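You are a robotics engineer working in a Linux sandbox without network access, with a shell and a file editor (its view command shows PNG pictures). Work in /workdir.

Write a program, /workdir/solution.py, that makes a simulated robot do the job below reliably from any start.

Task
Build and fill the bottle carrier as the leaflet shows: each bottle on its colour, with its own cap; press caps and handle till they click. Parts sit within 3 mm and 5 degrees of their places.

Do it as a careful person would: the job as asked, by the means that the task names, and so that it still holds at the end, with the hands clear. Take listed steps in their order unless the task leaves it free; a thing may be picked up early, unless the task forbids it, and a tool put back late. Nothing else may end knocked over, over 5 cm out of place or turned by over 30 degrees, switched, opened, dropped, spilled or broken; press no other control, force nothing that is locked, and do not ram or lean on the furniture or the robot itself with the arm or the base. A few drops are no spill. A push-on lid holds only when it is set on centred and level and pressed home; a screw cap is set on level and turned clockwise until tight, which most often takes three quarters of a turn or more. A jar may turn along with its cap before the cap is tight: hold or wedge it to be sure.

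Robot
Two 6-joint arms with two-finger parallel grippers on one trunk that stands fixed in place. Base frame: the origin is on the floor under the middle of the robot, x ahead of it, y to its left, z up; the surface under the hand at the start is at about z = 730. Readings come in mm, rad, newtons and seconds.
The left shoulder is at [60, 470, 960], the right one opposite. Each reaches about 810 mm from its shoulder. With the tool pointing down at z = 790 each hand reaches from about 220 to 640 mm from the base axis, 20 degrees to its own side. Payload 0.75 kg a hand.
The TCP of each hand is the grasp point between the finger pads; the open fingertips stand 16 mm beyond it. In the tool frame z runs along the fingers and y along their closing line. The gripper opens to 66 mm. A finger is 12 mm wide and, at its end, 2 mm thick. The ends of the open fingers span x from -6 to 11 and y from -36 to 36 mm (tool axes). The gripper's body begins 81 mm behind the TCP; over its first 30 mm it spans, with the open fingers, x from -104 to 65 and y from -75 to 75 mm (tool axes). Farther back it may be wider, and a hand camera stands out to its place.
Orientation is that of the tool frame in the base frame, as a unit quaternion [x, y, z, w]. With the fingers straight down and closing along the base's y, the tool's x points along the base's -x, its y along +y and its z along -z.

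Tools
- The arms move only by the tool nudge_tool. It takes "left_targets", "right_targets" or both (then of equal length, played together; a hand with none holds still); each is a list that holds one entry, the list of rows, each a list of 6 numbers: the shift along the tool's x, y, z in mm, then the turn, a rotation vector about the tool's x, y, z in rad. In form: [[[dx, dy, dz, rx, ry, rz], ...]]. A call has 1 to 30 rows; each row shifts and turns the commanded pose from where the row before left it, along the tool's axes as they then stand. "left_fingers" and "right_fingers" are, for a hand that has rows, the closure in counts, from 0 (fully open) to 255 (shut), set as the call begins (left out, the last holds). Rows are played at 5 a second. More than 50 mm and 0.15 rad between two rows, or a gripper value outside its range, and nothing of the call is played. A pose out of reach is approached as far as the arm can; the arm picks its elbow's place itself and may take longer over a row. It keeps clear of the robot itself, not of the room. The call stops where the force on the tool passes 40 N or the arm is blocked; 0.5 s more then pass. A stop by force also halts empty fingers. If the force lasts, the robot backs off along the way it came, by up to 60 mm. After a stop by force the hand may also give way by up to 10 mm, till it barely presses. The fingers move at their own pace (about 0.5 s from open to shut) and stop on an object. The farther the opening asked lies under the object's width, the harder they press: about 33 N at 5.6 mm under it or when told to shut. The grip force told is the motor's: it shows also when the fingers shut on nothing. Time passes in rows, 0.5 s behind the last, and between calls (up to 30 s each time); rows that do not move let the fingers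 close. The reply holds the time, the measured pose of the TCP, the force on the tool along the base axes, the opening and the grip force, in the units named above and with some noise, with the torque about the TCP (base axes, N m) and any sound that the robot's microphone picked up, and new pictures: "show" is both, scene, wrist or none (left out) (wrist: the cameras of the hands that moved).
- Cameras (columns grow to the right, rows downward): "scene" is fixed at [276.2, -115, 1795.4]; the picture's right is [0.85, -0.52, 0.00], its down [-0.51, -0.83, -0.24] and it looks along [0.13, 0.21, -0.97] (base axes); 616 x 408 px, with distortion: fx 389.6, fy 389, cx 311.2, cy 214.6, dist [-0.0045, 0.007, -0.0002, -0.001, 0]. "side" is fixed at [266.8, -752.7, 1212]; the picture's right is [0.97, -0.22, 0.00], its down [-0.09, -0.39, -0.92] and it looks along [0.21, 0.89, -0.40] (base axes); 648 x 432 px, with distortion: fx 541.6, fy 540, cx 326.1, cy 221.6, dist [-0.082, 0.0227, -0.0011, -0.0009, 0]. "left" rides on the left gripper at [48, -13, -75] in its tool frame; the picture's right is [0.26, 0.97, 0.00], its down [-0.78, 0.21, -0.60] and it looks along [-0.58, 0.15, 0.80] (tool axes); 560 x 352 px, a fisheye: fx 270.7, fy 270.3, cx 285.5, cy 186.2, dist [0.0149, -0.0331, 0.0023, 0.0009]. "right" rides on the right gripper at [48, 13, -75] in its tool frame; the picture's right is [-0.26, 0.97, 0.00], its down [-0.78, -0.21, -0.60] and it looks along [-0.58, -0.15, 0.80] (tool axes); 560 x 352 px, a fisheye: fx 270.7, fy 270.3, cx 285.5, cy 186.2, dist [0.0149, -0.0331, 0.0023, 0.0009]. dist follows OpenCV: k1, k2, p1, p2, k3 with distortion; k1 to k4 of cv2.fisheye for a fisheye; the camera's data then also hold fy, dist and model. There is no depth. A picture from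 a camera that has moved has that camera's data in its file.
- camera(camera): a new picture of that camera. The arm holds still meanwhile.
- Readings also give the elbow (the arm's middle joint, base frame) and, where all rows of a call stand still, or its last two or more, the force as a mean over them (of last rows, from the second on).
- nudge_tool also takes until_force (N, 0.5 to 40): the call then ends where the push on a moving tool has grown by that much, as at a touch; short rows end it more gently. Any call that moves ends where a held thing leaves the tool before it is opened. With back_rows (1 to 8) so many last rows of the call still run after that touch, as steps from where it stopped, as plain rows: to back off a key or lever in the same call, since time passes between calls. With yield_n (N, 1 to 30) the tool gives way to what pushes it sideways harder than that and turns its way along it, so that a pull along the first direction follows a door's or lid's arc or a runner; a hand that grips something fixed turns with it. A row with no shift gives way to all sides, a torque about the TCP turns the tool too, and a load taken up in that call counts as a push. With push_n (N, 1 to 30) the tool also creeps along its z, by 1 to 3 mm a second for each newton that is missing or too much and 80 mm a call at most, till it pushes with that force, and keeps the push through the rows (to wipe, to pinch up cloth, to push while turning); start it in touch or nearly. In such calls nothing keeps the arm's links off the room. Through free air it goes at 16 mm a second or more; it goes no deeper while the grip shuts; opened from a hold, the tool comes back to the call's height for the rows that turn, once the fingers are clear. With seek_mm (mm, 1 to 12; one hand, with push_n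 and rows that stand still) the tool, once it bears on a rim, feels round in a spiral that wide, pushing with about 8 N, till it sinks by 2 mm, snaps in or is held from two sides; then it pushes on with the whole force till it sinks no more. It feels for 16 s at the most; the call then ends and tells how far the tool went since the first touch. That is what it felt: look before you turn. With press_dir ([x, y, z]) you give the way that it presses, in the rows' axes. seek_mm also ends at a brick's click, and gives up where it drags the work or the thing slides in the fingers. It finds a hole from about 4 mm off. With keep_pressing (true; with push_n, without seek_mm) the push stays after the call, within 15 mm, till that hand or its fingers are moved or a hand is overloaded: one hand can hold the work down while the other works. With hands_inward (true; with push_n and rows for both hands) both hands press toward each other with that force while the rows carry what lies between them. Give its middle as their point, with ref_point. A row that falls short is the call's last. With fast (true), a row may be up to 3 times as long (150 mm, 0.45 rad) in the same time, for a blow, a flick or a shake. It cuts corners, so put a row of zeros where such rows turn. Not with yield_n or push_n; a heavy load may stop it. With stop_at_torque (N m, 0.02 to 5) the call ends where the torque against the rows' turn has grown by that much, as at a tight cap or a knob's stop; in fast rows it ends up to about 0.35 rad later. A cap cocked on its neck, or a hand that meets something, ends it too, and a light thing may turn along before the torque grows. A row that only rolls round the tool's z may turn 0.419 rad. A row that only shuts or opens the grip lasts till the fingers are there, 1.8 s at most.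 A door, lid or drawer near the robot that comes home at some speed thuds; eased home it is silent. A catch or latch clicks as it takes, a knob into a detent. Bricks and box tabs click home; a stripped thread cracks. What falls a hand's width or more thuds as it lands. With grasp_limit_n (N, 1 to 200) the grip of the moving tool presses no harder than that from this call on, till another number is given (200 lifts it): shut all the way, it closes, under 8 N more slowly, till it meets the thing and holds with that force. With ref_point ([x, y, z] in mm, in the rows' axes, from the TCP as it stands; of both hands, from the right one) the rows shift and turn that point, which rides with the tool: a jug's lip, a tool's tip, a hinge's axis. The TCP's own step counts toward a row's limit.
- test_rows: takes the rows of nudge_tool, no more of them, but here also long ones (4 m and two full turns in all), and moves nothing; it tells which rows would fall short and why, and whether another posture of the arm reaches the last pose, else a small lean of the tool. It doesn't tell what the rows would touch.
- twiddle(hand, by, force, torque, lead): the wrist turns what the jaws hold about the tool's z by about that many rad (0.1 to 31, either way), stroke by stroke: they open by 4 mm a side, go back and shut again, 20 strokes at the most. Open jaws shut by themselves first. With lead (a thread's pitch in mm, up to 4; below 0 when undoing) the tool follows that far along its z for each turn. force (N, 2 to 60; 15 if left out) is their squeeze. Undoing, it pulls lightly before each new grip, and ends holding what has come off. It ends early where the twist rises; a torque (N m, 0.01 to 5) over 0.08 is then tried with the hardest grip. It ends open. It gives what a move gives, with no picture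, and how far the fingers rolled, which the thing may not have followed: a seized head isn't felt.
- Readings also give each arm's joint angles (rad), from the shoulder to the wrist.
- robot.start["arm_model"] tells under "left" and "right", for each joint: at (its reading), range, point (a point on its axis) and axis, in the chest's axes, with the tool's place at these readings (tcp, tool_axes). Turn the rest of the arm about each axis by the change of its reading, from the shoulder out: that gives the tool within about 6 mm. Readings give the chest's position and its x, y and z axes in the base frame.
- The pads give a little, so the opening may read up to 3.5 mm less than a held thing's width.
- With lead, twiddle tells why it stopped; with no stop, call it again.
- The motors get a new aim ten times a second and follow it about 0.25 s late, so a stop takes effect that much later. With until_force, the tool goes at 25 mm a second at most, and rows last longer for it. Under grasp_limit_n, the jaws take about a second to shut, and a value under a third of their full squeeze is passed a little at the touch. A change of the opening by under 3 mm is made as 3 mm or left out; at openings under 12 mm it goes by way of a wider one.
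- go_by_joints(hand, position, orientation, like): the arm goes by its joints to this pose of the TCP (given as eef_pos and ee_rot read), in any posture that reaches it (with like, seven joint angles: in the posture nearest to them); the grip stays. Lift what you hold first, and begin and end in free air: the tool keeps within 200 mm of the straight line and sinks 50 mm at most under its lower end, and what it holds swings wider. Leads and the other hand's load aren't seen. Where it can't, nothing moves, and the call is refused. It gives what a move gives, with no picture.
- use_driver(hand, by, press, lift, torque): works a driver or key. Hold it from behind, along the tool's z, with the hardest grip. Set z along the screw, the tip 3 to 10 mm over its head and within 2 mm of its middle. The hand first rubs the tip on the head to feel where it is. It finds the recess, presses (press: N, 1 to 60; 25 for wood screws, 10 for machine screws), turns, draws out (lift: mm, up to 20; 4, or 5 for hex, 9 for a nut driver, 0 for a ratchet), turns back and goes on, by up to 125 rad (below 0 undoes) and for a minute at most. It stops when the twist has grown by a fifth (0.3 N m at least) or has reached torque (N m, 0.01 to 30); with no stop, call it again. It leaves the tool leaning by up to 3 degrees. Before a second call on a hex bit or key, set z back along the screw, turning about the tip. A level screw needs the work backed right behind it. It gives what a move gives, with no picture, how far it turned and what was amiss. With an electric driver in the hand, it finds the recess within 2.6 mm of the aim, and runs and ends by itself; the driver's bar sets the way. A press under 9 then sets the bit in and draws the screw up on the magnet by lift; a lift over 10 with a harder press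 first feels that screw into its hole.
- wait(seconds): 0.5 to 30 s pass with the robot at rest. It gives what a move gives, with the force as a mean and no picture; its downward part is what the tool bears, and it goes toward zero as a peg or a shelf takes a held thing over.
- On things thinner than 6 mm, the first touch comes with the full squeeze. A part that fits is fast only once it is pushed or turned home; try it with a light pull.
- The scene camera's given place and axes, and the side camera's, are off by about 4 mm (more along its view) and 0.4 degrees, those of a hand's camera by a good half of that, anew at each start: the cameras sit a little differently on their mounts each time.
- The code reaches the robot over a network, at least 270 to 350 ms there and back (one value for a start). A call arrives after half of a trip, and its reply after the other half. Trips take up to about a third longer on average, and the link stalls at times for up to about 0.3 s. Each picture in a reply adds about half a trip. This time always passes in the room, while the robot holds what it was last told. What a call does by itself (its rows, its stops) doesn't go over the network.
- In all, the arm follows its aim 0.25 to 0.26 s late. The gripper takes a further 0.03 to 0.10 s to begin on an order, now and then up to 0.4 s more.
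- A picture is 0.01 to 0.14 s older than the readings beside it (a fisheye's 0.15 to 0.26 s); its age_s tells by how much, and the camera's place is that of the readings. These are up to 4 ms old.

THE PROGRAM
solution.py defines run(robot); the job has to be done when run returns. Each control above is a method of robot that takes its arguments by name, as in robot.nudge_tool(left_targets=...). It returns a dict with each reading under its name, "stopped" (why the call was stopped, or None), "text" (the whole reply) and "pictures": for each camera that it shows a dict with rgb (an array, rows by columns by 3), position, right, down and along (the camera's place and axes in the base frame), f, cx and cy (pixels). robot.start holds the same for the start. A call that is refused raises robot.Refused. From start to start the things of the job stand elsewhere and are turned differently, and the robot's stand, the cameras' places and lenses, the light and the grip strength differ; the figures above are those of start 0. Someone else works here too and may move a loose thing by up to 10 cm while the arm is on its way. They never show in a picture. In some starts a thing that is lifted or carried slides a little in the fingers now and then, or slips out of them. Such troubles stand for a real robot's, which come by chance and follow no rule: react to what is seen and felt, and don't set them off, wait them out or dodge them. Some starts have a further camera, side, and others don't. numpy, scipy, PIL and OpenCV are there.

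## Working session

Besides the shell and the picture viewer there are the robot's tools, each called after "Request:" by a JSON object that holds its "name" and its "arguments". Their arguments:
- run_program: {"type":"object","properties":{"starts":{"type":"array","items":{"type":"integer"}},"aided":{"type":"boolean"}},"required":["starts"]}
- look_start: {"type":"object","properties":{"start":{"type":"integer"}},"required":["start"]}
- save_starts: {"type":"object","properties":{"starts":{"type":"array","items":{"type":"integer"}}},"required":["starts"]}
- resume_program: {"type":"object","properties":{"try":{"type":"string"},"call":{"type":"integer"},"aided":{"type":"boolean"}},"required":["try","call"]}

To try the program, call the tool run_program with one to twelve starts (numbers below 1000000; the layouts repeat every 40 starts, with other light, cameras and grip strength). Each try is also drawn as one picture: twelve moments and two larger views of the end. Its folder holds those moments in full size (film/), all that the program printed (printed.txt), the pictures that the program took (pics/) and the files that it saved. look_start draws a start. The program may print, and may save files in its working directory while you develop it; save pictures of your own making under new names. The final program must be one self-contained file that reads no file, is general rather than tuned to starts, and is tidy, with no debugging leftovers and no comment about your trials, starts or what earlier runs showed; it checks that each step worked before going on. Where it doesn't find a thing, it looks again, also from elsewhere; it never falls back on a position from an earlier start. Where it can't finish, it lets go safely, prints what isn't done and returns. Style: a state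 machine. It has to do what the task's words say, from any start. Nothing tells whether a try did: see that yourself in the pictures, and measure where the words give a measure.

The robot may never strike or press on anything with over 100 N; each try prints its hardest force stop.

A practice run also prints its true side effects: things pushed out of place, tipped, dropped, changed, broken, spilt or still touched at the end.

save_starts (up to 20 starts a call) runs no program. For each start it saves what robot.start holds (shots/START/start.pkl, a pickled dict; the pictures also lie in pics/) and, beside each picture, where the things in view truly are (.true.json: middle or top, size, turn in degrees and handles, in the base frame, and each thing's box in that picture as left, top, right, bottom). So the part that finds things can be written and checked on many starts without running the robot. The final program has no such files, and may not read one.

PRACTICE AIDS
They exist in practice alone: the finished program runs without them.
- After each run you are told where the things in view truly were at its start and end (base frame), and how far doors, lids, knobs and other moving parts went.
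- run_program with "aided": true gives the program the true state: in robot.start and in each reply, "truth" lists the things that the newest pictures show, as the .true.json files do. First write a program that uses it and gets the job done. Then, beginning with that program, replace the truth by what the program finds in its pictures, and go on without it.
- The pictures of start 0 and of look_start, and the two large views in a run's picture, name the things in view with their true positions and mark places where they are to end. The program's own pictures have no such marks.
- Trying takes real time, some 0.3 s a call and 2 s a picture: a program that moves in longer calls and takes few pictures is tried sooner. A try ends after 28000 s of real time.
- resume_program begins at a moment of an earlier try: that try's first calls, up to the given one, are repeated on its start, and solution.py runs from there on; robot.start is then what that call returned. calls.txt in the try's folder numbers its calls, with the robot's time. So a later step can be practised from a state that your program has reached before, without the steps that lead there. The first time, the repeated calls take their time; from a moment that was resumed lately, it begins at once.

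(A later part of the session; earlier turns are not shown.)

```bash
cd /workdir; cat src/c_belief.py
```

```text
# ---------------------------------------------------------------------------------------------------- belief

class Body:
    """A rigid thing, placed relative to its parent. It owns six entries of the belief."""

    def __init__(self, belief, name, shape=None, parent=None, local=None, doubt=None):
        self.belief, self.name, self.shape, self.parent = belief, name, shape, parent
        self.local = local
        self.span = belief.add(self, spread() if doubt is None else doubt)

    @property
    def known(self):
        return self.local is not None and (self.parent is None or self.parent.known)

    def pose(self):
        return self.parent.pose() @ self.local if self.parent else self.local

    def rides(self, other):
        return self.parent is not None and (self.parent is other or self.parent.rides(other))

    def load(self):
        """The body and all that rides on it."""
        return [body for body in self.belief.solids() if body is self or body.rides(self)]

    def middle(self):
        return apply(self.pose(), self.shape.bounds()[0])

    def pieces(self):
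        """The bodies whose edges together tell where this one is."""
        return [self]

    def motions(self):
        """The small motion of the body in the base frame for each entry of the belief."""
        out = self.parent.motions() if self.parent else np.zeros((6, len(self.belief.cov)))
        out[:, self.span] += adjoint(self.pose())
        return out

    def corrected(self, step):
        return self.local @ screw(step)

    def loosen(self, doubt, axes=None):
        """Allows that the body has moved a little, along and about the given axes or level ones at its origin."""
        pose = self.pose()
        lever = adjoint(inv(pose) @ (shift(*pose[:3, 3]) if axes is None else axes)) * doubt
        self.belief.cov[self.span, self.span] += lever @ lever.T

    def reset(self, parent, local, doubt):
        """Forgets what was known of the body's place."""
        self.parent, self.local = parent, local
        self.belief.cov[self.span] = self.belief.cov[:, self.span] = 0
        self.loosen(doubt)

    def attach(self, parent):
        """Leaves the body where it is, to move with another parent from now on."""
        pose, motions = self.pose(), self.motions()
        self.parent, self.local = parent, inv(parent.pose()) @ pose if parent else pose
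        change = np.eye(len(self.belief.cov))
        change[self.span] = adjoint(inv(pose)) @ (motions - parent.motions() if parent else motions)
        self.belief.cov = change @ self.belief.cov @ change.T


class View:
    """A picture, made ready for finding edges and colours in it."""

    def __init__(self, picture, camera):
        self.lens, self.camera = picture, camera
        rgb = picture["rgb"].astype(np.float32)
        self.image = cv2.GaussianBlur(rgb * (190 / np.percentile(rgb.max(2), 85)), (0, 0), 0.6)
        self.hsv = cv2.cvtColor(self.image, cv2.COLOR_RGB2HSV)
        dx, dy = cv2.Sobel(self.image, -1, 1, 0) / 8, cv2.Sobel(self.image, -1, 0, 1) / 8
        xx, xy, yy = (dx * dx).sum(2), (dx * dy).sum(2), (dy * dy).sum(2)
        self.grain = np.dstack([xx - yy, 2 * xy]) / (xx + yy + 60)[..., None]
        self.maps = {}

    def project(self, points):
        """Pixels of points given in the camera's own axes."""
        x, y, z = np.moveaxis(points, -1, 0)
        k = self.lens["dist"]
        if self.lens["model"] == "fisheye":
            radius = np.hypot(x, y) + 1e-9
            angle = np.minimum(np.arctan2(radius, z), 1.45)
            scale = angle * np.polyval([*k[3::-1], 1], angle ** 2) / radius
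            u, v = x * scale, y * scale
        else:
            x, y = np.clip([x, y] / np.maximum(z, 1), -1.5, 1.5)
            square = x * x + y * y
            scale = np.polyval([k[4], k[1], k[0], 1], square)
            u = x * scale + 2 * k[2] * x * y + k[3] * (square + 2 * x * x)
            v = y * scale + 2 * k[3] * x * y + k[2] * (square + 2 * y * y)
        return np.stack([self.lens["f"] * u + self.lens["cx"], self.lens["fy"] * v + self.lens["cy"]], -1)

    def pixels(self, points):
        return self.project(apply(inv(self.camera.pose()), points))

    def slopes(self, points):
        """How the points' pixels move with a small motion in the base frame: n x 2 x 6."""
        moved = self.pixels(points[:, None] + np.r_[np.zeros((1, 3)), 0.05 * np.eye(3)])
        slope = (moved[:, 1:] - moved[:, :1]).swapaxes(1, 2) / 0.05
        return np.concatenate([slope, np.cross(points[:, None], slope)], 2)

    def inside(self, pixels):
        height, width = self.image.shape[:2]
        framed = ((pixels > 3) & (pixels < [width - 4, height - 4])).all(-1)
        if self.lens["model"] == "fisheye":
            framed &= norm(pixels - [self.lens["cx"], self.lens["cy"]], axis=-1) < self.lens["f"]
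        return framed

    def colour(self, name):
        """The saturation of the pixels that have this hue."""
        if name not in self.maps:
            hue, width = HUES[name]
            match = np.exp(-0.5 * (wrap(self.hsv[..., 0] - hue) / width) ** 2)
            self.maps[name] = match * self.hsv[..., 1] * np.clip(self.hsv[..., 2] / 25 - 1, 0, 1)
        return self.maps[name]

    def directions(self, blur):
        """Edges as vectors of twice their normal's angle, smeared so wide."""
        if blur not in self.maps:
            self.maps[blur] = cv2.GaussianBlur(self.grain, (0, 0), blur) * np.hypot(1, blur / 1.5)
        return self.maps[blur]

    def nearest_edges(self, pixels, normals, reach):
        """For each pixel the offset along its normal of the best edge within reach, and that edge's strength."""
        offsets = np.arange(-reach - 1, reach + 1.01, 0.5)
        across = pixels[:, None] + offsets[:, None] * normals[:, None]
        tangents = normals[:, None, ::-1] * [1, -1]
        profile = sum(sample(self.image, across + side * tangents, cv2.INTER_CUBIC) for side in (-1.5, 0, 1.5)) / 3
        strength = norm(profile[:, 2:] - profile[:, :-2], axis=2)
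        before, here, after = strength[:, :-2], strength[:, 1:-1], strength[:, 2:]
        offsets = offsets[2:-2]
        merit = np.where((here >= before) & (here > after), np.sqrt(here) * np.exp(-(offsets / reach) ** 2), 0)
        best = np.arange(len(pixels)), merit.argmax(1)
        fraction = 0.25 * (before - after)[best] / np.minimum((before - 2 * here + after)[best], -1e-6)
        return offsets[best[1]] + np.clip(fraction, -0.5, 0.5), np.where(merit[best] > 0, here[best], 0)


def sample(image, pixels, method=cv2.INTER_LINEAR):
    return cv2.remap(image, pixels.astype(np.float32), None, method)


class Sighting:
    """The edges and colour patches of one body that one view should show."""

    def __init__(self, view, body):
        self.view, self.body = view, body
        pose, eye = body.pose(), view.camera.pose()[:3, 3]
        points, directions = body.shape.outline(apply(inv(pose), eye))
        shown = body.belief.visible(view, apply(pose, points), body)
        pixels = view.pixels(apply(pose, points))
        tangents = view.pixels(apply(pose, points + directions)) - pixels
        shown &= norm(tangents, axis=1) > 0.3 * view.lens["f"] / norm(apply(pose, points) - eye, axis=1)
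        self.points, self.normals = points[shown], unit(tangents[shown])[:, ::-1] * [1, -1]
        self.patches = []
        for colour, points, weight in body.shape.patches:
            shown = body.belief.visible(view, apply(pose, points), body, solid=False)
            if shown.any():
                self.patches.append((colour, points[shown], weight / len(points)))

    def motions(self):
        return self.body.motions() - self.view.camera.motions()

    def pixels(self, points, motions=None):
        """Where the points show, also after each of some small motions."""
        points = apply(self.body.pose(), points)
        pixels = self.view.pixels(points)
        if motions is None:
            return pixels
        return pixels + (motions @ self.view.slopes(points).reshape(-1, 6).T).reshape(len(motions), -1, 2)

    def merit(self, motions, blur):
        """How well the picture agrees with the body after each of the small motions."""
        x, y = self.normals.T
        found = sample(self.view.directions(blur), self.pixels(self.points, motions))
        total = (found * np.c_[x * x - y * y, 2 * x * y]).sum(2).mean(1)
        for colour, points, weight in self.patches:
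            total += weight * sample(self.view.colour(colour), self.pixels(points, motions)).sum(1)
        return total

    def hue(self):
        """How well the picture shows the colour that the body is known by."""
        for colour, points, weight in self.patches:
            if colour == self.body.shape.colour and weight > 0:
                return sample(self.view.colour(colour), self.pixels(points)[None]).mean()
        return 1.0


class Belief:
    """All bodies and the joint covariance of the errors in their poses."""

    def __init__(self):
        self.bodies = []
        self.cov = np.zeros((0, 0))
        self.random = np.random.default_rng(0)

    def add(self, body, doubt):
        span = slice(len(self.cov), len(self.cov) + 6)
        self.bodies.append(body)
        self.cov = np.pad(self.cov, (0, 6))
        self.cov[span, span] = np.diag(np.square(doubt))
        return span

    def solids(self, skip=()):
        return [body for body in self.bodies if body.shape and body.known and body not in skip]

    def visible(self, view, points, owner, solid=True):
        """Which points of a body the view shows, clear of the outlines of other bodies."""
        shown = view.inside(view.pixels(points))
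        eye = view.camera.pose()[:3, 3]
        for body in self.solids(() if solid else (owner,)):
            if shown.any():
                back = inv(body.pose())
                margin = -0.4 if body is owner else 1.2
                shown[shown] = ~body.shape.hides(apply(back, eye), apply(back, points[shown]), margin)
        return shown

    def exposure(self, body, view):
        """The share of the body that is in the picture with nothing else before it."""
        core = 0.7 * body.shape.skin + 0.3 * body.shape.skin.mean(0)
        return self.visible(view, apply(body.pose(), core), body, solid=False).mean()

    def save(self):
        return self.cov.copy(), [(body.parent, body.local) for body in self.bodies]

    def restore(self, saved):
        self.cov = saved[0].copy()
        for body, (parent, local) in zip(self.bodies, saved[1]):
            body.parent, body.local = parent, local

    def correct(self, step):
        for body in self.bodies:
            if body.known:
                body.local = body.corrected(step[body.span])

    def likeliest(self, sightings):
        """Draws errors from the belief and narrows them down to the one that best explains the pictures."""
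        motions = np.vstack([sighting.motions() for sighting in sightings])
        scale = np.tile([1, 1, 1, 200, 200, 200], len(sightings))[:, None]
        variances, axes = np.linalg.eigh((scale * motions) @ self.cov @ (scale * motions).T)
        keep = variances > 1e-3
        basis = self.cov @ (scale * motions).T @ axes[:, keep] / np.sqrt(variances[keep])
        draws = self.random.standard_normal((1500, keep.sum()))
        shares = np.sqrt([len(sighting.points) for sighting in sightings])
        for _ in range(7):
            moves = np.split(draws @ (motions @ basis).T, len(sightings), 1)
            width = max(np.median(norm(s.pixels(s.points[::5], m[:50]).std(0), axis=1))
                        for s, m in zip(sightings, moves))
            blur = 6.0 if width > 16 else 3.5 if width > 7 else 2.0 if width > 3 else 1.0
            merit = np.average([s.merit(m, blur) for s, m in zip(sightings, moves)], 0, shares)
            elite = draws[np.argsort(0.004 * (draws ** 2).sum(1) - merit)[:25]]
            if width < 1.5:
                break
            noise = self.random.standard_normal((500, len(elite))) @ (elite - elite.mean(0)) / len(elite) ** 0.5
            draws = np.r_[elite, elite[self.random.integers(10, size=500)] + 0.6 * noise]
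        return basis @ elite[:5].mean(0)

    def observe(self, body, views, least=0.45):
        """Fits the body to the pictures. Returns the share of its edges that matched; a poor fit changes nothing."""
        def sight():
            return [s for s in (Sighting(*pair) for pair in product(views, body.pieces())) if len(s.points) >= 12]

        saved, sightings = self.save(), sight()
        if not sightings:
            return None
        total = self.likeliest(sightings)
        self.correct(total)
        for reach in (4.0, 3.0, 2.0, 1.5):
            if reach > 2:
                sightings = sight() or sightings
            matches = []
            for s in sightings:
                pixels = s.pixels(s.points)
                offsets, strength = s.view.nearest_edges(pixels, s.normals, reach)
                matches.append((pixels + offsets[:, None] * s.normals, np.clip(strength / 8 - 0.3, 0, 1)))
            for _ in range(2):
                information, pull, hits = 0, 0, []
                for s, (targets, trust) in zip(sightings, matches):
                    points = apply(s.body.pose(), s.points)
                    pixels = s.view.pixels(points)
                    misses = ((targets - pixels) * s.normals).sum(1)
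                    rows = (s.view.slopes(points) * s.normals[..., None]).sum(1)
                    noise = 0.4 ** 2 + 0.25 ** 2 * (rows[:, :3] ** 2).sum(1)
                    weights = trust / (1 + (3 * misses / reach) ** 2) / noise * min(1, 40 / len(points))
                    bias = np.c_[0.2 * s.normals, 0.003 * ((pixels - pixels.mean(0)) * s.normals).sum(1)]
                    terms = np.c_[rows, misses]
                    shared = bias.T * weights @ terms
                    sums = terms.T * weights @ terms - shared.T @ inv(bias.T * weights @ bias + np.eye(3)) @ shared
                    motions = s.motions()
                    information = information + motions.T @ sums[:6, :6] @ motions
                    pull = pull + motions.T @ sums[:6, 6]
                    hits.append((abs(misses) < 0.9) & (trust > 0.15))
                cov = np.linalg.solve(np.eye(len(total)) + self.cov @ information, self.cov)
                step = cov @ (pull + information @ total) - total
                self.correct(step)
                total += step
        self.cov = (cov + cov.T) / 2
        quality = np.concatenate(hits).mean() * min(1, max(s.hue() for s in sightings) / 0.25)
        if quality < least:
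            self.restore(saved)
        return quality

    def candidates(self, body, view, poses, count):
        """The few of many poses at which the picture's colours and edges suit the body best."""
        def placed(points, poses):
            return np.einsum("kij,nj->kni", poses[:, :3, :3], points) + poses[:, None, :3, 3]

        def suits(poses):
            total = sum(weight * sample(smooth[colour], view.pixels(placed(points, poses))).mean(1)
                        for colour, points, weight in shape.patches)
            if len(shape.sketch):
                pixels = view.pixels(placed(shape.sketch[:, :3], poses))
                ahead = view.pixels(placed(shape.sketch[:, :3] + shape.sketch[:, 3:], poses))
                x, y = np.moveaxis(unit(ahead - pixels), -1, 0)
                agreement = (sample(view.directions(3.5), pixels) * np.dstack([y * y - x * x, -2 * x * y])).sum(2)
                total = total + np.clip(agreement, -0.1, 0.6).mean(1)
            return total

        def in_sight(poses):
            middles = placed(shape.bounds()[0][None], poses)[:, 0]
            shown = self.visible(view, middles, body, solid=False)
            for twin in self.solids():
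                if shape.colour and twin.shape.colour == shape.colour:
                    back = inv(twin.pose())
                    shown &= ~twin.shape.hides(apply(back, eye), apply(back, 2 * middles - eye), 10)
            return poses[shown]

        shape, eye = body.shape, view.camera.pose()[:3, 3]
        smooth = {colour: cv2.GaussianBlur(view.colour(colour), (0, 0), 2) for colour, _, _ in shape.patches}
        blocks = [block for first in range(0, len(poses), 8000) if len(block := in_sight(poses[first:first + 8000]))]
        if not blocks:
            return []
        poses, merit = np.concatenate(blocks), np.concatenate([suits(block) for block in blocks])
        poses, merit, found = poses[merit > merit.max() / 3], merit[merit > merit.max() / 3], []
        marks = placed(np.r_[shape.skin[:: len(shape.skin) // 4], [(0, 0, 30)]], poses)
        while len(found) < count and merit.max(initial=0) > 0.1:
            found.append(poses[merit.argmax()])
            merit[norm(marks - marks[merit.argmax()], axis=2).max(1) < 30] = 0
        return found

    def discover(self, body, view, pose, doubt):
        """Puts the body where a picture roughly shows it, which ties its errors to those of that camera."""
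        body.reset(None, pose, spread())
        body.loosen(doubt, shift(*body.middle()))
        rows = view.slopes(apply(pose, body.shape.skin)).reshape(-1, 6) @ (body.motions() - view.camera.motions())
        information = rows.T @ rows / len(rows) * 6 / 5.0 ** 2
        self.cov = np.linalg.solve(np.eye(len(self.cov)) + self.cov @ information, self.cov)

    def distance(self, points, skip=()):
        """How far each point is from the nearest body."""
        return np.min([body.shape.distance(apply(inv(body.pose()), points)) for body in self.solids(skip)], 0)

    def clearance(self, movers, poses, skip=()):
        """The least distance from the other bodies of shapes that ride on a frame, for each pose of that frame."""
        least = np.full(len(poses), 60.0)
        for shape, offset in movers:
            middle, radius = shape.bounds()
            for body in self.solids(skip):
                relative = inv(body.pose()) @ np.asarray(poses) @ offset
                near = body.shape.distance(relative[:, :3] @ np.r_[middle, 1]) < radius + least
                for i in np.flatnonzero(near):
                    least[i] = min(least[i], body.shape.distance(apply(relative[i], shape.skin)).min(),
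                                   shape.distance(apply(inv(relative[i]), body.shape.skin)).min())
        return least
```

```bash
cd /workdir; cat src/d_arm.py
```

```text
# ---------------------------------------------------------------------------------------------------- arms

UPPER_ARM, FOREARM, HAND = np.array([59.5, 0, 300.0]), 300.0, 199.8


class Linkage(Body):
    """The joints of one arm, in the frame of its shoulder. The belief holds the offsets of their readings."""

    DOUBT = np.radians([1, 0.5, 0.5, 3, 2.5, 3.5])

    def __init__(self, belief, shoulder):
        mounting = Body(belief, "shoulder", local=shift(*shoulder), doubt=spread(4, 2, 0.2))
        super().__init__(belief, "linkage", None, mounting, np.zeros(6), self.DOUBT)
        self.angles, self.latest = np.zeros(6), (None, None)

    def chain(self, angles):
        """The frames of the six joints and the tool."""
        offsets = (0, 0, 0), (0, 0, 0), UPPER_ARM, (0, 0, FOREARM), (0, 0, 0), (0, 0, 0)
        frames = [np.eye(4)]
        for offset, axis, angle in zip(offsets, "zyyzyz", np.degrees(angles)):
            frames.append(frames[-1] @ shift(*offset) @ turn(axis, angle))
        return np.array(frames[1:] + [frames[-1] @ shift(z=HAND)])

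    def solve(self, pose):
        """The joint angles for a pose of the tool. The elbow is stretched out where the pose is too far."""
        wrist = apply(pose, (0, 0, -HAND))
        upper, crook = norm(UPPER_ARM), np.arctan2(UPPER_ARM[0], UPPER_ARM[2])
        cosine = (wrist @ wrist - upper ** 2 - FOREARM ** 2) / (2 * upper * FOREARM)
        bend, waist = np.arccos(min(cosine, 1)), np.arctan2(wrist[1], wrist[0])
        lift = (np.arctan2(norm(wrist[:2]), wrist[2]) - crook
                - np.arctan2(FOREARM * np.sin(bend), upper + FOREARM * np.cos(bend)))
        rest = turn("y", -np.degrees(lift + bend + crook)) @ turn("z", -np.degrees(waist)) @ pose
        return np.array([waist, lift, bend + crook, np.arctan2(rest[1, 2], rest[0, 2]),
                         np.arccos(np.clip(rest[2, 2], -1, 1)), np.arctan2(rest[2, 1], -rest[2, 0])])

    def frames(self):
        """The true frames of the joints and the tool, in the base frame."""
        angles = tuple(self.angles + self.local)
        if angles != self.latest[0]:
            self.latest = angles, self.chain(angles)
        return self.parent.pose() @ self.latest[1]

    def axes(self):
        """The small motion in the base frame for a turn of each joint."""
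        return np.array([adjoint(frame)[:, k] for frame, k in zip(self.frames(), (5, 4, 4, 5, 4, 5))]).T

    def pose(self):
        return self.frames()[-1]

    def motions(self):
        out = self.parent.motions()
        out[:, self.span] = self.axes()
        return out

    def corrected(self, step):
        return self.local + step

    def doubt_more(self):
        self.belief.cov[self.span, self.span] += np.diag(np.square(0.06 * self.DOUBT))


class Forearm(Body):
    def __init__(self, belief, linkage):
        shape = Shape()
        shape.box((-36, -36, -FOREARM - 30), (36, 36, 25))
        super().__init__(belief, "forearm", shape, linkage, np.eye(4))

    def pose(self):
        return self.parent.frames()[3]


def camera_pose(picture):
    pose = shift(*picture["position"])
    pose[:3, :3] = Rotation.from_matrix(np.c_[picture["right"], picture["down"], picture["along"]]).as_matrix()
    return pose


class Setback(Exception):
    """A step did not go as planned."""


class Arm:
    """One arm with its hand and camera. All its poses are true ones, as far as the belief knows."""

    PLAY = spread(0.4, 0.4, 0.1, 0.1)
    STIFFNESS = np.array([170e3, 320e3, 300e3, 35e3, 115e3, 35e3])
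    JITTER = np.radians([0.06, 0.15, 0.28, 0.15, 0.15, 0.2])
    LEARNING = np.array([0.4, 0.4, 0.2, 0.2, 0.2, 0.2])
    OPEN = 66.0

    def __init__(self, robot, belief, name, hear):
        self.robot, self.belief, self.name, self.hear = robot, belief, name, hear
        self.side = 1 if name == "left" else -1
        self.shoulder = np.array([60.0, 470.0 * self.side, 960.0])
        self.linkage = Linkage(belief, self.shoulder)
        self.hand = Body(belief, name + " hand", None, self.linkage, np.eye(4), self.PLAY)
        self.forearm = Forearm(belief, self.linkage)
        self.limbs = self.hand, self.forearm
        self.mount = inv(shift(*self.shoulder) @ self.reading(robot.start)) @ camera_pose(robot.start["pictures"][name])
        self.camera = Body(belief, name, None, self.hand, self.mount, spread(1.4, 2.8, 0.3, 0.3))
        self.eye = View(robot.start["pictures"][name], self.camera)
        self.lags = np.radians([[0.13, 0.37, 0.85, 0.2, 0.2, 0.17], [-0.13, 0.03, 0.0, -0.17, -0.2, -0.17]])
        self.rising = np.ones(6, int)
        self.command = self.reading(robot.start)
        self.opening = self.fellow = self.aim = self.force = None
        self.trim, self.bias = np.zeros(6), np.zeros(3)
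        self.passed = self.linkage.angles = self.linkage.solve(self.command)
        self.read(robot.start)

    def reading(self, reply):
        pose = shift(*(reply[self.name + "_eef_pos"] - self.shoulder))
        pose[:3, :3] = Rotation.from_quat(reply[self.name + "_ee_rot"]).as_matrix()
        return pose

    def follow(self, reading):
        """Takes in a new reading of the tool. What the offsets leave unexplained changes as the arm moves."""
        before = self.linkage.pose()
        self.linkage.angles = self.linkage.solve(reading)
        distance, angle = gap(before, self.linkage.pose())
        kept = np.exp(-distance / 150 - angle / 25)
        self.hand.local = screw(kept * unscrew(self.hand.local))
        self.belief.cov[self.hand.span] *= kept
        self.belief.cov[:, self.hand.span] *= kept
        self.hand.loosen(self.PLAY * np.sqrt(1 - kept ** 2))

    def read(self, reply):
        self.follow(self.reading(reply))
        self.width = reply[self.name + "_grip_width"]
        self.hand.shape = gripper_shape(round(self.width * 2) / 2)

    def call(self, control, **arguments):
        """Uses a control of the robot. The resting arm creeps, so both take in the reply."""
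        reply = getattr(self.robot, control)(**arguments)
        self.read(reply)
        self.fellow.read(reply)
        self.force = reply[self.name + "_force"][2]
        self.hear(reply["text"])
        return reply

    def pose(self):
        return self.hand.pose()

    def laden(self):
        return len(self.hand.load()) > 1

    def grips(self, width):
        """Whether the shut fingers have something of this width between them."""
        return max(width / 2, width - 5) < self.width < width + 3

    def cramped(self):
        return self.room([self.pose()])[0] < 25

    def pads(self):
        """The tool's axes at the place where the fingers pinch."""
        return self.pose() @ shift(2.5, 0, 14)

    def view(self):
        picture = self.robot.camera(camera=self.name)["pictures"][self.name]
        self.follow(shift(*-self.shoulder) @ camera_pose(picture) @ inv(self.mount))
        return View(picture, self.camera)

    def joints(self, pose):
        """The readings at which the hand is truly at the pose."""
        return self.linkage.solve(inv(self.linkage.parent.pose()) @ pose @ inv(self.hand.local)) - self.linkage.local

    @contextmanager
    def imagine(self, pose):
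        """Lets the belief have the hand at the pose for a while."""
        angles, self.linkage.angles = self.linkage.angles, self.joints(pose)
        try:
            yield
        finally:
            self.linkage.angles = angles

    def room(self, poses, width=None, skip=()):
        """The clearance of the forearm, the hand and what it carries at each of the poses."""
        movers = [(self.hand.shape if width is None else gripper_shape(width), np.eye(4))]
        movers += [(body.shape, inv(self.pose()) @ body.pose()) for body in self.belief.solids(skip)
                   if body.rides(self.hand)]
        skip = [*skip, *self.limbs, *(body for body in self.belief.bodies if body.rides(self.hand))]
        forearms = [self.linkage.parent.pose() @ self.linkage.chain(self.joints(pose) + self.linkage.local)[3]
                    for pose in poses]
        return np.minimum(self.belief.clearance(movers, poses, skip),
                          self.belief.clearance([(self.forearm.shape, np.eye(4))], forearms, skip))

    def facing(self, target, yaw, elevation, distance):
        """The pose in which the camera looks at the target, past the tips of the fingers."""
        tool = pointing((0, 0, 0), yaw, 71 - elevation)
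        sight = apply(turn("z", yaw) @ turn("y", elevation), (distance, 0, 0))
        return shift(*(target - sight - apply(tool, self.camera.local[:3, 3]))) @ tool

    def strain(self, pose):
        """How awkward the pose is for the arm: about 0 to 1, and infinite where it is out of reach."""
        waist, lift, elbow, twist, wrist, roll = np.degrees(self.joints(pose))
        if abs(waist) > 80 or not (34 < elbow < 160 and lift < 68 and abs(twist) < 120 and 18 < wrist < 120 and abs(roll) < 165):
            return np.inf
        return (max(0, 68 - elbow) / 32) ** 2 + (twist / 120) ** 2 + (roll / 180) ** 2 + (max(0, 40 - wrist) / 30) ** 2

    def raised(self, pose, height):
        """The pose lifted to a height, and drawn in as far as the arm needs for that."""
        pose = shift(z=max(0, height - pose[2, 3])) @ pose
        while norm(reach := apply(pose, (0, 0, -HAND)) - self.shoulder) > 590 and norm(reach[:2]) > 100:
            pose = shift(*(-5 * unit(reach[:2]))) @ pose
        return pose

    def tool(self, angles):
        """Where the hand truly is at these readings."""
        return self.linkage.parent.pose() @ self.linkage.chain(angles + self.linkage.local)[-1] @ self.hand.local

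    def sweep(self, a, b):
        """Poses from a to b with all joints turning evenly."""
        first, last = self.joints(a), self.joints(b)
        count = int(max(abs(last - first) @ [650, 550, 400, 150, 220, 0] / 42, np.degrees(abs(last - first).max()) / 7,
                        gap(a, b)[1] / 7)) + 1
        return [self.tool(angles) for angles in np.linspace(first, last, count + 1)[1:]]

    def path(self, poses, step=35.0):
        """Poses to pass in even steps, with a gentle start and end."""
        way = [poses[0]] + [pose for a, b in pairwise(poses) for pose in between(a, b, step)]
        for _ in range(2):
            for index in (-1, 1):
                a, b = (way[-1], way[-2]) if index < 0 else way[:2]
                if max(gap(a, b) / np.array([8, 2])) > 1:
                    way.insert(index, a @ screw(0.35 * unscrew(inv(a) @ b)))
        return way[1:]

    def lag(self, angles):
        """How far each joint comes to rest from its aim, after falling and after rising. The shoulder's lag grows
        with the weight that it bears."""
        elbow = apply(turn("y", np.degrees(angles[1])), UPPER_ARM)[0]
        moment = 0.02 * elbow + 0.0114 * FOREARM * np.sin(angles[1] + angles[2])
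        return self.lags + moment * np.radians([[0, 0.22, 0, 0, 0, 0], [0, 0.03, 0, 0, 0, 0]])

    def anchor(self):
        """Sets the commanded pose afresh, to where it keeps the arm as it stands."""
        angles = self.linkage.angles - self.lag(self.linkage.angles).mean(0)
        self.command = self.linkage.chain(angles)[-1]
        like = np.insert(angles * [-self.side, 1, 1, -self.side, 1, -self.side], 2, 0)
        orientation = Rotation.from_matrix(self.command[:3, :3]).as_quat()
        position = self.command[:3, 3] + self.shoulder
        try:
            self.call("go_by_joints", hand=self.name, position=position.tolist(), orientation=orientation.tolist(),
                      like=like.tolist())
        except self.robot.Refused:
            self.command = self.linkage.chain(self.linkage.angles)[-1]

    def play(self, rows, **options):
        for first in range(0, len(rows), 30):
            reply = self.call("nudge_tool", **{self.name + "_targets": [rows[first:first + 30]]}, **options)
            if reply["stopped"]:
                self.anchor()
                raise Setback(f"the {self.name} arm was stopped: {reply['stopped']}")
            if "out of reach" in reply["text"]:
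                self.anchor()
                if np.any(rows):
                    raise Setback(f"the {self.name} arm fell short")

    def drive(self, *poses, step=8.0, push=0.0):
        """Goes on from the last aim through the poses. Each joint is led by the lag that friction gives it in the
        way that it turns, and by what it yields to the force with which the fingertips are to push down."""
        force = np.array([0, 0, -push])
        wrench = np.r_[force, np.cross(apply(self.pose(), (0, 0, 17)), force)]
        lead = self.linkage.axes().T @ wrench / self.STIFFNESS
        rows = []
        for pose in self.path([self.aim, *poses], step):
            angles = self.joints(pose) + self.trim
            turning = abs(angles - self.passed) > self.JITTER
            self.rising = np.where(turning, angles > self.passed, self.rising)
            self.passed = np.where(turning, angles, self.passed)
            command = self.linkage.chain(angles - self.lag(angles)[self.rising, range(6)] + lead)[-1]
            distance, angle = gap(self.command, command)
            for left in range(int(max(distance / 48, angle / 8.3)) + 1, 0, -1):
                row = unscrew(inv(self.command) @ command) / left
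                rows.append(row.tolist())
                self.command = self.command @ screw(row)
        self.aim = poses[-1]
        self.play(rows)

    def move(self, *poses, step=35.0, free=True):
        """Goes from where the hand is through the poses. In free air the lags are learnt."""
        self.aim, self.passed, self.trim = self.pose(), self.linkage.angles, np.zeros(6)
        turned = abs(self.joints(poses[-1]) - self.linkage.angles) > 0.015
        self.drive(*poses, step=step)
        if free:
            if max(gap(self.pose(), self.aim) / np.array([20, 4])) > 1:
                self.anchor()
                raise Setback(f"the {self.name} arm did not get where it was sent")
            surprise = self.linkage.angles - self.joints(self.aim)
            self.lags[self.rising, range(6)] += turned * np.clip(surprise, -0.008, 0.008) * self.LEARNING

    def miss(self, point=(0, 0, 17)):
        return apply(self.pose(), point) - apply(self.aim, point)

    def trim_by(self, motion):
        self.trim = self.trim + self.joints(motion @ self.aim) - self.joints(self.aim)

    def steer(self, point):
        """Trims the next moves so that a point of the hand gets over its place. A slight turn about the wrist does
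        that with the least backlash."""
        wrist = apply(self.aim, (0, 0, -HAND))
        lever, step = apply(self.aim, point) - wrist, -0.9 * self.miss(point)
        step[2] = -step[:2] @ lever[:2] / lever[2]
        self.trim_by(shift(*wrist) @ screw([0, 0, 0, *np.cross(lever, step) / (lever @ lever)]) @ shift(*-wrist))

    def refine(self, tolerance, point=(0, 0, 17)):
        """Corrects till a point of the hand is that nearly over or under its place."""
        for attempt in range(6):
            *aside, above = self.miss(point)
            high = above > 2
            if norm(aside) < tolerance + 0.1 * attempt and not high:
                return
            self.steer(point)
            if high:
                self.trim_by(shift(z=-0.7 * above))
            self.drive(self.aim)
        if norm(np.maximum(self.miss(point), [-np.inf, -np.inf, 0])) > 5:
            raise Setback(f"something is in the way of the {self.name} hand")

    def settle(self, pose, tolerance, point=(0, 0, 17)):
        self.move(pose)
        self.refine(tolerance, point)

    def meet(self, pose):
        """Goes to a pose in the air, and corrects in all directions."""
        self.move(pose)
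        for _ in range(4):
            if norm(self.miss()) > 1.5:
                self.trim_by(shift(*-0.7 * self.miss()))
                self.drive(self.aim)

    def unload(self):
        """Takes back the push, without lifting the hand."""
        self.aim = shift(z=self.miss()[2]) @ self.aim
        self.passed = self.joints(self.aim) + self.trim
        self.drive(self.aim)

    def route(self, goal):
        """Poses that take the hand to the goal over whatever is in between, or none if there is no such way."""
        def crossing(a, b):
            way = self.sweep(a, b)
            poses = np.array([*between(a, way[0], 12), *way, *between([a, *way][-2], b, 12)])
            near = norm(poses[:, None, :3, 3] - [start[:3, 3], goal[:3, 3]], axis=2)
            return way if (self.room(poses) >= np.minimum(18, (ends - 2 + 0.3 * near).min(1))).all() else []

        start = self.pose()
        ends = self.room([start, goal])
        if ends[1] < 0:
            return []
        if way := crossing(start, goal):
            return way
        for back, rise in product((0, 60), range(0, 260, 20)):
            out, height = start @ shift(z=-back), max(start[2, 3], goal[2, 3]) + rise
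            up, over = self.raised(out, height), self.raised(goal, height)
            if ((way := crossing(up, over)) and self.room(between(over, goal, 20)).min() > min(ends[1] - 3, 10)
                    and self.room(between(start, out, 20) + between(out, up, 20)).min() > min(ends[0], 0) - 3):
                return [out, up, *way, goal] if back else [up, *way, goal]
        return []

    def go(self, goal):
        """Takes the hand to the goal if the way is free."""
        if way := self.route(goal):
            self.move(*way, step=45)
        return bool(way)

    def travel(self, goal):
        """Takes the hand to the goal, and the other arm out of the way if need be."""
        if not (self.go(goal) or self.fellow.park() and self.go(goal)):
            raise Setback(f"the {self.name} arm has no free way")

    def claim(self, poses):
        """Sends the other arm away if it is near to where this one is going to be."""
        for pose in poses:
            with self.imagine(pose):
                crowded = self.fellow.cramped()
            if crowded:
                self.fellow.park()
                return

    def back_off(self, height):
        self.move(self.raised(self.pose(), self.pose()[2, 3] + height))

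    def retreat(self, distance):
        self.move(self.pose() @ shift(z=-distance), step=20)

    def park(self):
        home = pointing((300, 330 * self.side, 1000), -30 * self.side)
        return gap(self.pose(), home)[0] > 20 and self.go(home)

    def watch(self, target, yaw, elevation, distance):
        """Points the camera at the target, from as near to this side as the arm has room."""
        for extra, swing in product((0, 40, 80), (0, -15, 15, -30, 30, -50, 50)):
            pose = self.facing(target, yaw + swing, elevation, distance + extra)
            if self.strain(pose) < 2 and self.room([pose], self.OPEN)[0] > 30 and self.go(pose):
                if not self.laden():
                    self.fingers(self.OPEN)
                return True
        return False

    def fingers(self, width):
        if width == self.opening:
            return
        self.opening = width
        closure = int(np.clip((self.OPEN - width) / 0.259, 0, 255))
        self.play([[0.0] * 6] * 2, **{self.name + "_fingers": closure, "grasp_limit_n": 200})
```

```bash
cd /workdir; cat src/e_parts.py
```

```text
# ---------------------------------------------------------------------------------------------------- parts

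class Part(Body):
    """A thing to be put in. Its seat is a pose on its home, and its looks and its way in are relative to the seat.

    Holds are the poses of a hand in which the part can be put in. Rests are the ways it may lie after a fall, each
    with its headings, and picks are the holds, each with its width, in which it is then picked up for the other hand.
    """

    turns = (0,)
    clicks = False
    pushes, rest, capture = (0, 4, 8), 1.0, np.inf
    lift, entry = 40.0, 80.0
    shake = spread(1.5, 1.5, 2, 1)
    slide = np.array([1.5, 0.5, 1.5, *np.radians([1.5, 3, 1])])

    def __init__(self, belief, name, shape, home, seat):
        super().__init__(belief, name, shape)
        self.home, self.seat, self.width = home, seat, self.girth
        self.arm = self.hold = self.goal = self.lay = None
        self.done = self.given_up = self.clicked = self.passing = self.fallen = False
        self.attempts = self.mishaps = self.presses = self.strays = 0

    def ajar(self):
        return min(Arm.OPEN, self.width + 12)

    def opening(self):
        return self.ajar() if self.parent is self.home else min(Arm.OPEN, self.width + self.play)

    def held(self):
        return self.arm is not None and self.parent is self.arm.hand

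    def place(self):
        return self.home.pose() @ self.goal

    def error(self):
        """The part's pose relative to its seat, in the nearest of the turns that look alike."""
        error = inv(self.home.pose() @ self.seat) @ self.pose()
        return error @ turn("z", min(self.turns, key=lambda angle: abs(wrap(heading(error[:3, 0]) + angle))))

    def seated(self):
        error = self.error()
        *aside, above = apply(error, (0, 0, 0.6 * self.top)) - [0, 0, 0.6 * self.top]
        return norm(aside) < 2.8 and abs(above) < 2 and gap(error, np.eye(4))[1] < 5

    def entered(self):
        """Whether the part is so far in that a push would bring it home."""
        error = self.error()
        return norm(error[:2, 3]) < 4.5 and error[2, 3] < self.rim - 1.5 and gap(error, np.eye(4))[1] < 8

    def let_go(self):
        """Has the belief leave the part where it comes to rest when the fingers open."""
        self.attach(self.home)
        self.loosen(self.shake)

    def mistaken(self, view):
        """Whether the picture shows the part the other way up than believed, which is then put right."""
        return False


class Board(Part):
    """A divider or the plate. One lower corner goes in first and draws the carrier into line for the other."""

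    turns = (0, 180)
    play, pressing_width = 23.0, 0.0
    drop = 16.0
    rests = [(turn("x", lean), range(0, 360, 10)) for lean in (90, 60, 120, 25, 155, 0)]

    def __init__(self, belief, name, shape, home, seat, rim, holds, spots):
        self.half, self.girth, self.top = shape.skin.max(0) * [1, 2, 1]
        super().__init__(belief, name, shape, home, seat)
        self.rim, self.holds = rim - seat[2, 3], holds
        self.picks = [(shift(x, 0, z) @ turn("x", 90) @ fingertips((0, 0, 0), yaw + flip, tilt, 2.2 - abs(tilt) / 12),
                       width) for (x, z, yaw, width), flip, tilt in product(spots, (0, 180), (0, 15, -15, 30, -30))]
        self.picks += [(fingertips((side * (self.half - 14), 0, 14), yaw, tilt), self.girth)
                       for side, yaw, tilt in product((-1, 1), (0, 180), (-150, -120, -90, 90, 120, 150, 180))]

    def leaning(self, offset, height, drop):
        """The board with its leading corner at this height, shifted that way and so much below the other."""
        lean = turn("y", np.degrees(np.arcsin(drop / 2 / self.half)))
        return shift(self.half + offset, 0, height) @ lean @ shift(-self.half)

    def looks(self):
        return [self.leaning(-2.5, self.top + 12, self.drop), self.leaning(-2.5, self.rim + 9, self.drop)]

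    def way_in(self):
        drop, caught = self.drop, self.rim - self.drop / 2
        steps = ((-2.5, self.rim + 4, drop), (-2.5, caught, drop), (1.5, caught, drop), (1.5, caught - 1, drop / 2),
                 (1.4, caught - 4, 0), (1, caught - 11, 0), (0.6, caught / 3, 0), (0.6, 0.5, 0))
        return [self.leaning(*step) for step in steps]

    def let_go(self):
        if self.entered() and self.error()[2, 3] < 4:
            self.reset(self.home, self.goal, spread(0.8, 1, 1, 0.5))
        else:
            super().let_go()


class Plate(Board):
    """The plate finds its slot by sliding down the wall."""

    drop = 10.0

    @property
    def turns(self):
        return (0, 180) if self.fallen else (0,)

    def looks(self):
        return [shift(y=-3.5) @ pose for pose in super().looks()]

    def way_in(self):
        return [shift(y=1.5) @ pose for pose in super().way_in()]


class Round(Part):
    turns = tuple(range(0, 360, 15))

    def loosen(self, doubt, axes=None):
        """A turn about the part's own axis makes no difference."""
        super().loosen(doubt, axes)
        spin = self.span.stop - 1
        self.belief.cov[spin] = self.belief.cov[:, spin] = 0

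    def error(self):
        error = inv(self.home.pose() @ self.seat) @ self.pose()
        return error @ turn("z", -heading(error[:3, 0]))


class Bottle(Round):
    girth, play = 50.0, 12.0
    lift, entry = 110.0, 80.0
    pushes, rim = (0, 3), 3.0
    shake = spread(1)
    holds = [fingertips((0, 0, height), 0, tilt) for height in (59, 67) for tilt in (0, 8, 14, 18, 22, 26, 30)]
    rests = [(np.eye(4), (0,)), *((turn("y", lean), range(0, 360, 15)) for lean in (90, 60, 30))]
    picks = [(fingertips((0, 0, height), 0, side * tilt, 8), 50.0)
             for height, tilt, side in product((32, 18), (90, 75, 105, 60, 120, 135), (1, -1))]

    def __init__(self, belief, colour, carrier):
        super().__init__(belief, colour + " bottle", bottle_shape(colour), carrier, shift(*DOTS[colour], FLOOR))

    def pieces(self):
        return self.load()

    def seated(self):
        """A bottle without its cap has to be nearer to its place, since capping shifts it."""
        slack = (1.4 if len(self.load()) == 1 else 2.2) + 0.2 * self.attempts
        return self.standing() and norm(self.error()[:2, 3]) < min(slack, 3)

    def standing(self):
        error = self.error()
        return norm(error[:2, 3]) < 9 and abs(error[2, 3]) < 3 and slant(error) < 4

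    def entered(self):
        return False

    def let_go(self):
        self.attach(self.home)
        if abs(self.error()[2, 3]) < 5:
            self.reset(self.home, upright(self.local, FLOOR), self.shake)
        else:
            self.loosen(spread(2, 2, 3))

    def looks(self):
        return [shift(z=75), shift(z=25)]

    def way_in(self):
        return [shift(z=z) for z in (7, 3, 0)]


class Cap(Round):
    girth, play, pressing_width = 2 * CAP_RADIUS, 17.4, 16.0
    clicks = True
    top, entry, rim, rest, capture = CAP_TOP, 45.0, 9.0, 5.5, 2.0
    shake = spread(1.2, 1.2, 0.6)
    slide = np.array([1.5, 0.5, 1.5, *np.radians([0.4, 0.7, 0.4])])
    holds = [fingertips((0, 0, 3.5 + tilt / 10), 0, tilt) for tilt in (0, 6, 12, 18, 24, 30)]
    rests = [(np.eye(4), (0,)), (turn("y", 30), range(0, 360, 45)), (turn("y", 90), range(0, 180, 20))]
    picks = [(fingertips((0, 0, CAP_TOP / 2), 0, tilt, 4), 2 * CAP_RADIUS)
             for tilt in (165, -165, 150, -150, 180, 135, -135, 120, -120, 105, -105, 90, -90, 75, -75)]

    def __init__(self, belief, colour, bottle):
        super().__init__(belief, colour + " cap", cap_shape(colour), bottle, shift(z=96.5))

    def let_go(self):
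        if norm(self.error()[:2, 3]) < 8 and self.error()[2, 3] < 7.5:
            bottle = self.home
            bottle.reset(bottle.home, bottle.local @ shift(*self.error()[:2, 3] / 2), bottle.shake)
            self.reset(bottle, shift(z=1) @ self.seat, spread(0.25, 1, 0.8))
        else:
            super().let_go()

    def mistaken(self, view):
        """Both ends have the same outline, but the top is evenly lit and the hollow is not."""
        sight = unit(apply(inv(self.pose()), view.camera.pose()[:3, 3]) - [0, 0, CAP_TOP / 2])
        end = CAP_TOP * (sight[2] > 0)
        face = apply(self.pose(), np.vstack([circle((0, 0, end), radius, radius + 3) for radius in (3, 7, 10, 13)]))
        pixels = view.pixels(face[self.belief.visible(view, face, self, solid=False)])
        if abs(sight[2]) < 0.6 or len(pixels) < 25:
            return False
        shades, ramp = sample(view.hsv[..., 2], pixels[None])[0], np.c_[pixels, np.ones(len(pixels))]
        hollow = (shades - ramp @ np.linalg.lstsq(ramp, shades)[0]).std() > 0.06 * shades.mean()
        if hollow != (sight[2] > 0):
            return False
        self.reset(self.parent, self.local @ shift(z=CAP_TOP) @ turn("x", 180), self.shake)
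        return True

    def looks(self):
        return [shift(*(-28 * self.hold[:2, 0]), 45), shift(z=22)]

    def way_in(self):
        return [shift(z=z) for z in (17, 13.5, 10.5, 7.5, 4.5, 2)]


class Handle(Part):
    turns = (0, 180)
    girth, play, pressing_width = 18.8, 31.2, 40.0
    clicks = True
    lift, entry, rim, rest, capture = 45.0, 60.0, 23.5, 2.0, 3.0
    top = HANDLE_HEIGHT + 9
    shake = spread(1.5, 1.5, 1.5, 1)
    holds = [shift(z=HANDLE_HEIGHT) @ turn("x", side * tilt) @ pointing((0, 0, 3), 0)
             for tilt in (0, 12, 20, 26, 32, 38) for side in (-1, 1)]
    rests = [(turn("x", lean), range(0, 360, 8)) for lean in (88, 68, 108, 45, 0)]
    picks = [(shift(x, 0, HANDLE_HEIGHT) @ turn("x", roll) @ fingertips((0, 0, 0), yaw, tilt, 6 - abs(tilt) / 12), 18.8)
             for tilt, roll, x, yaw in product((0, 20, -20), (90, 105, 75, 60), (-38, 38), (0, 180))]

    def __init__(self, belief, carrier):
        super().__init__(belief, "handle", handle_shape(), carrier, shift(z=24.3))

    def looks(self):
        return [shift(z=56), shift(z=38)]

    def way_in(self):
        return [shift(z=z) for z in (32, 27, 23, 18, 12, 6, 1)]
```

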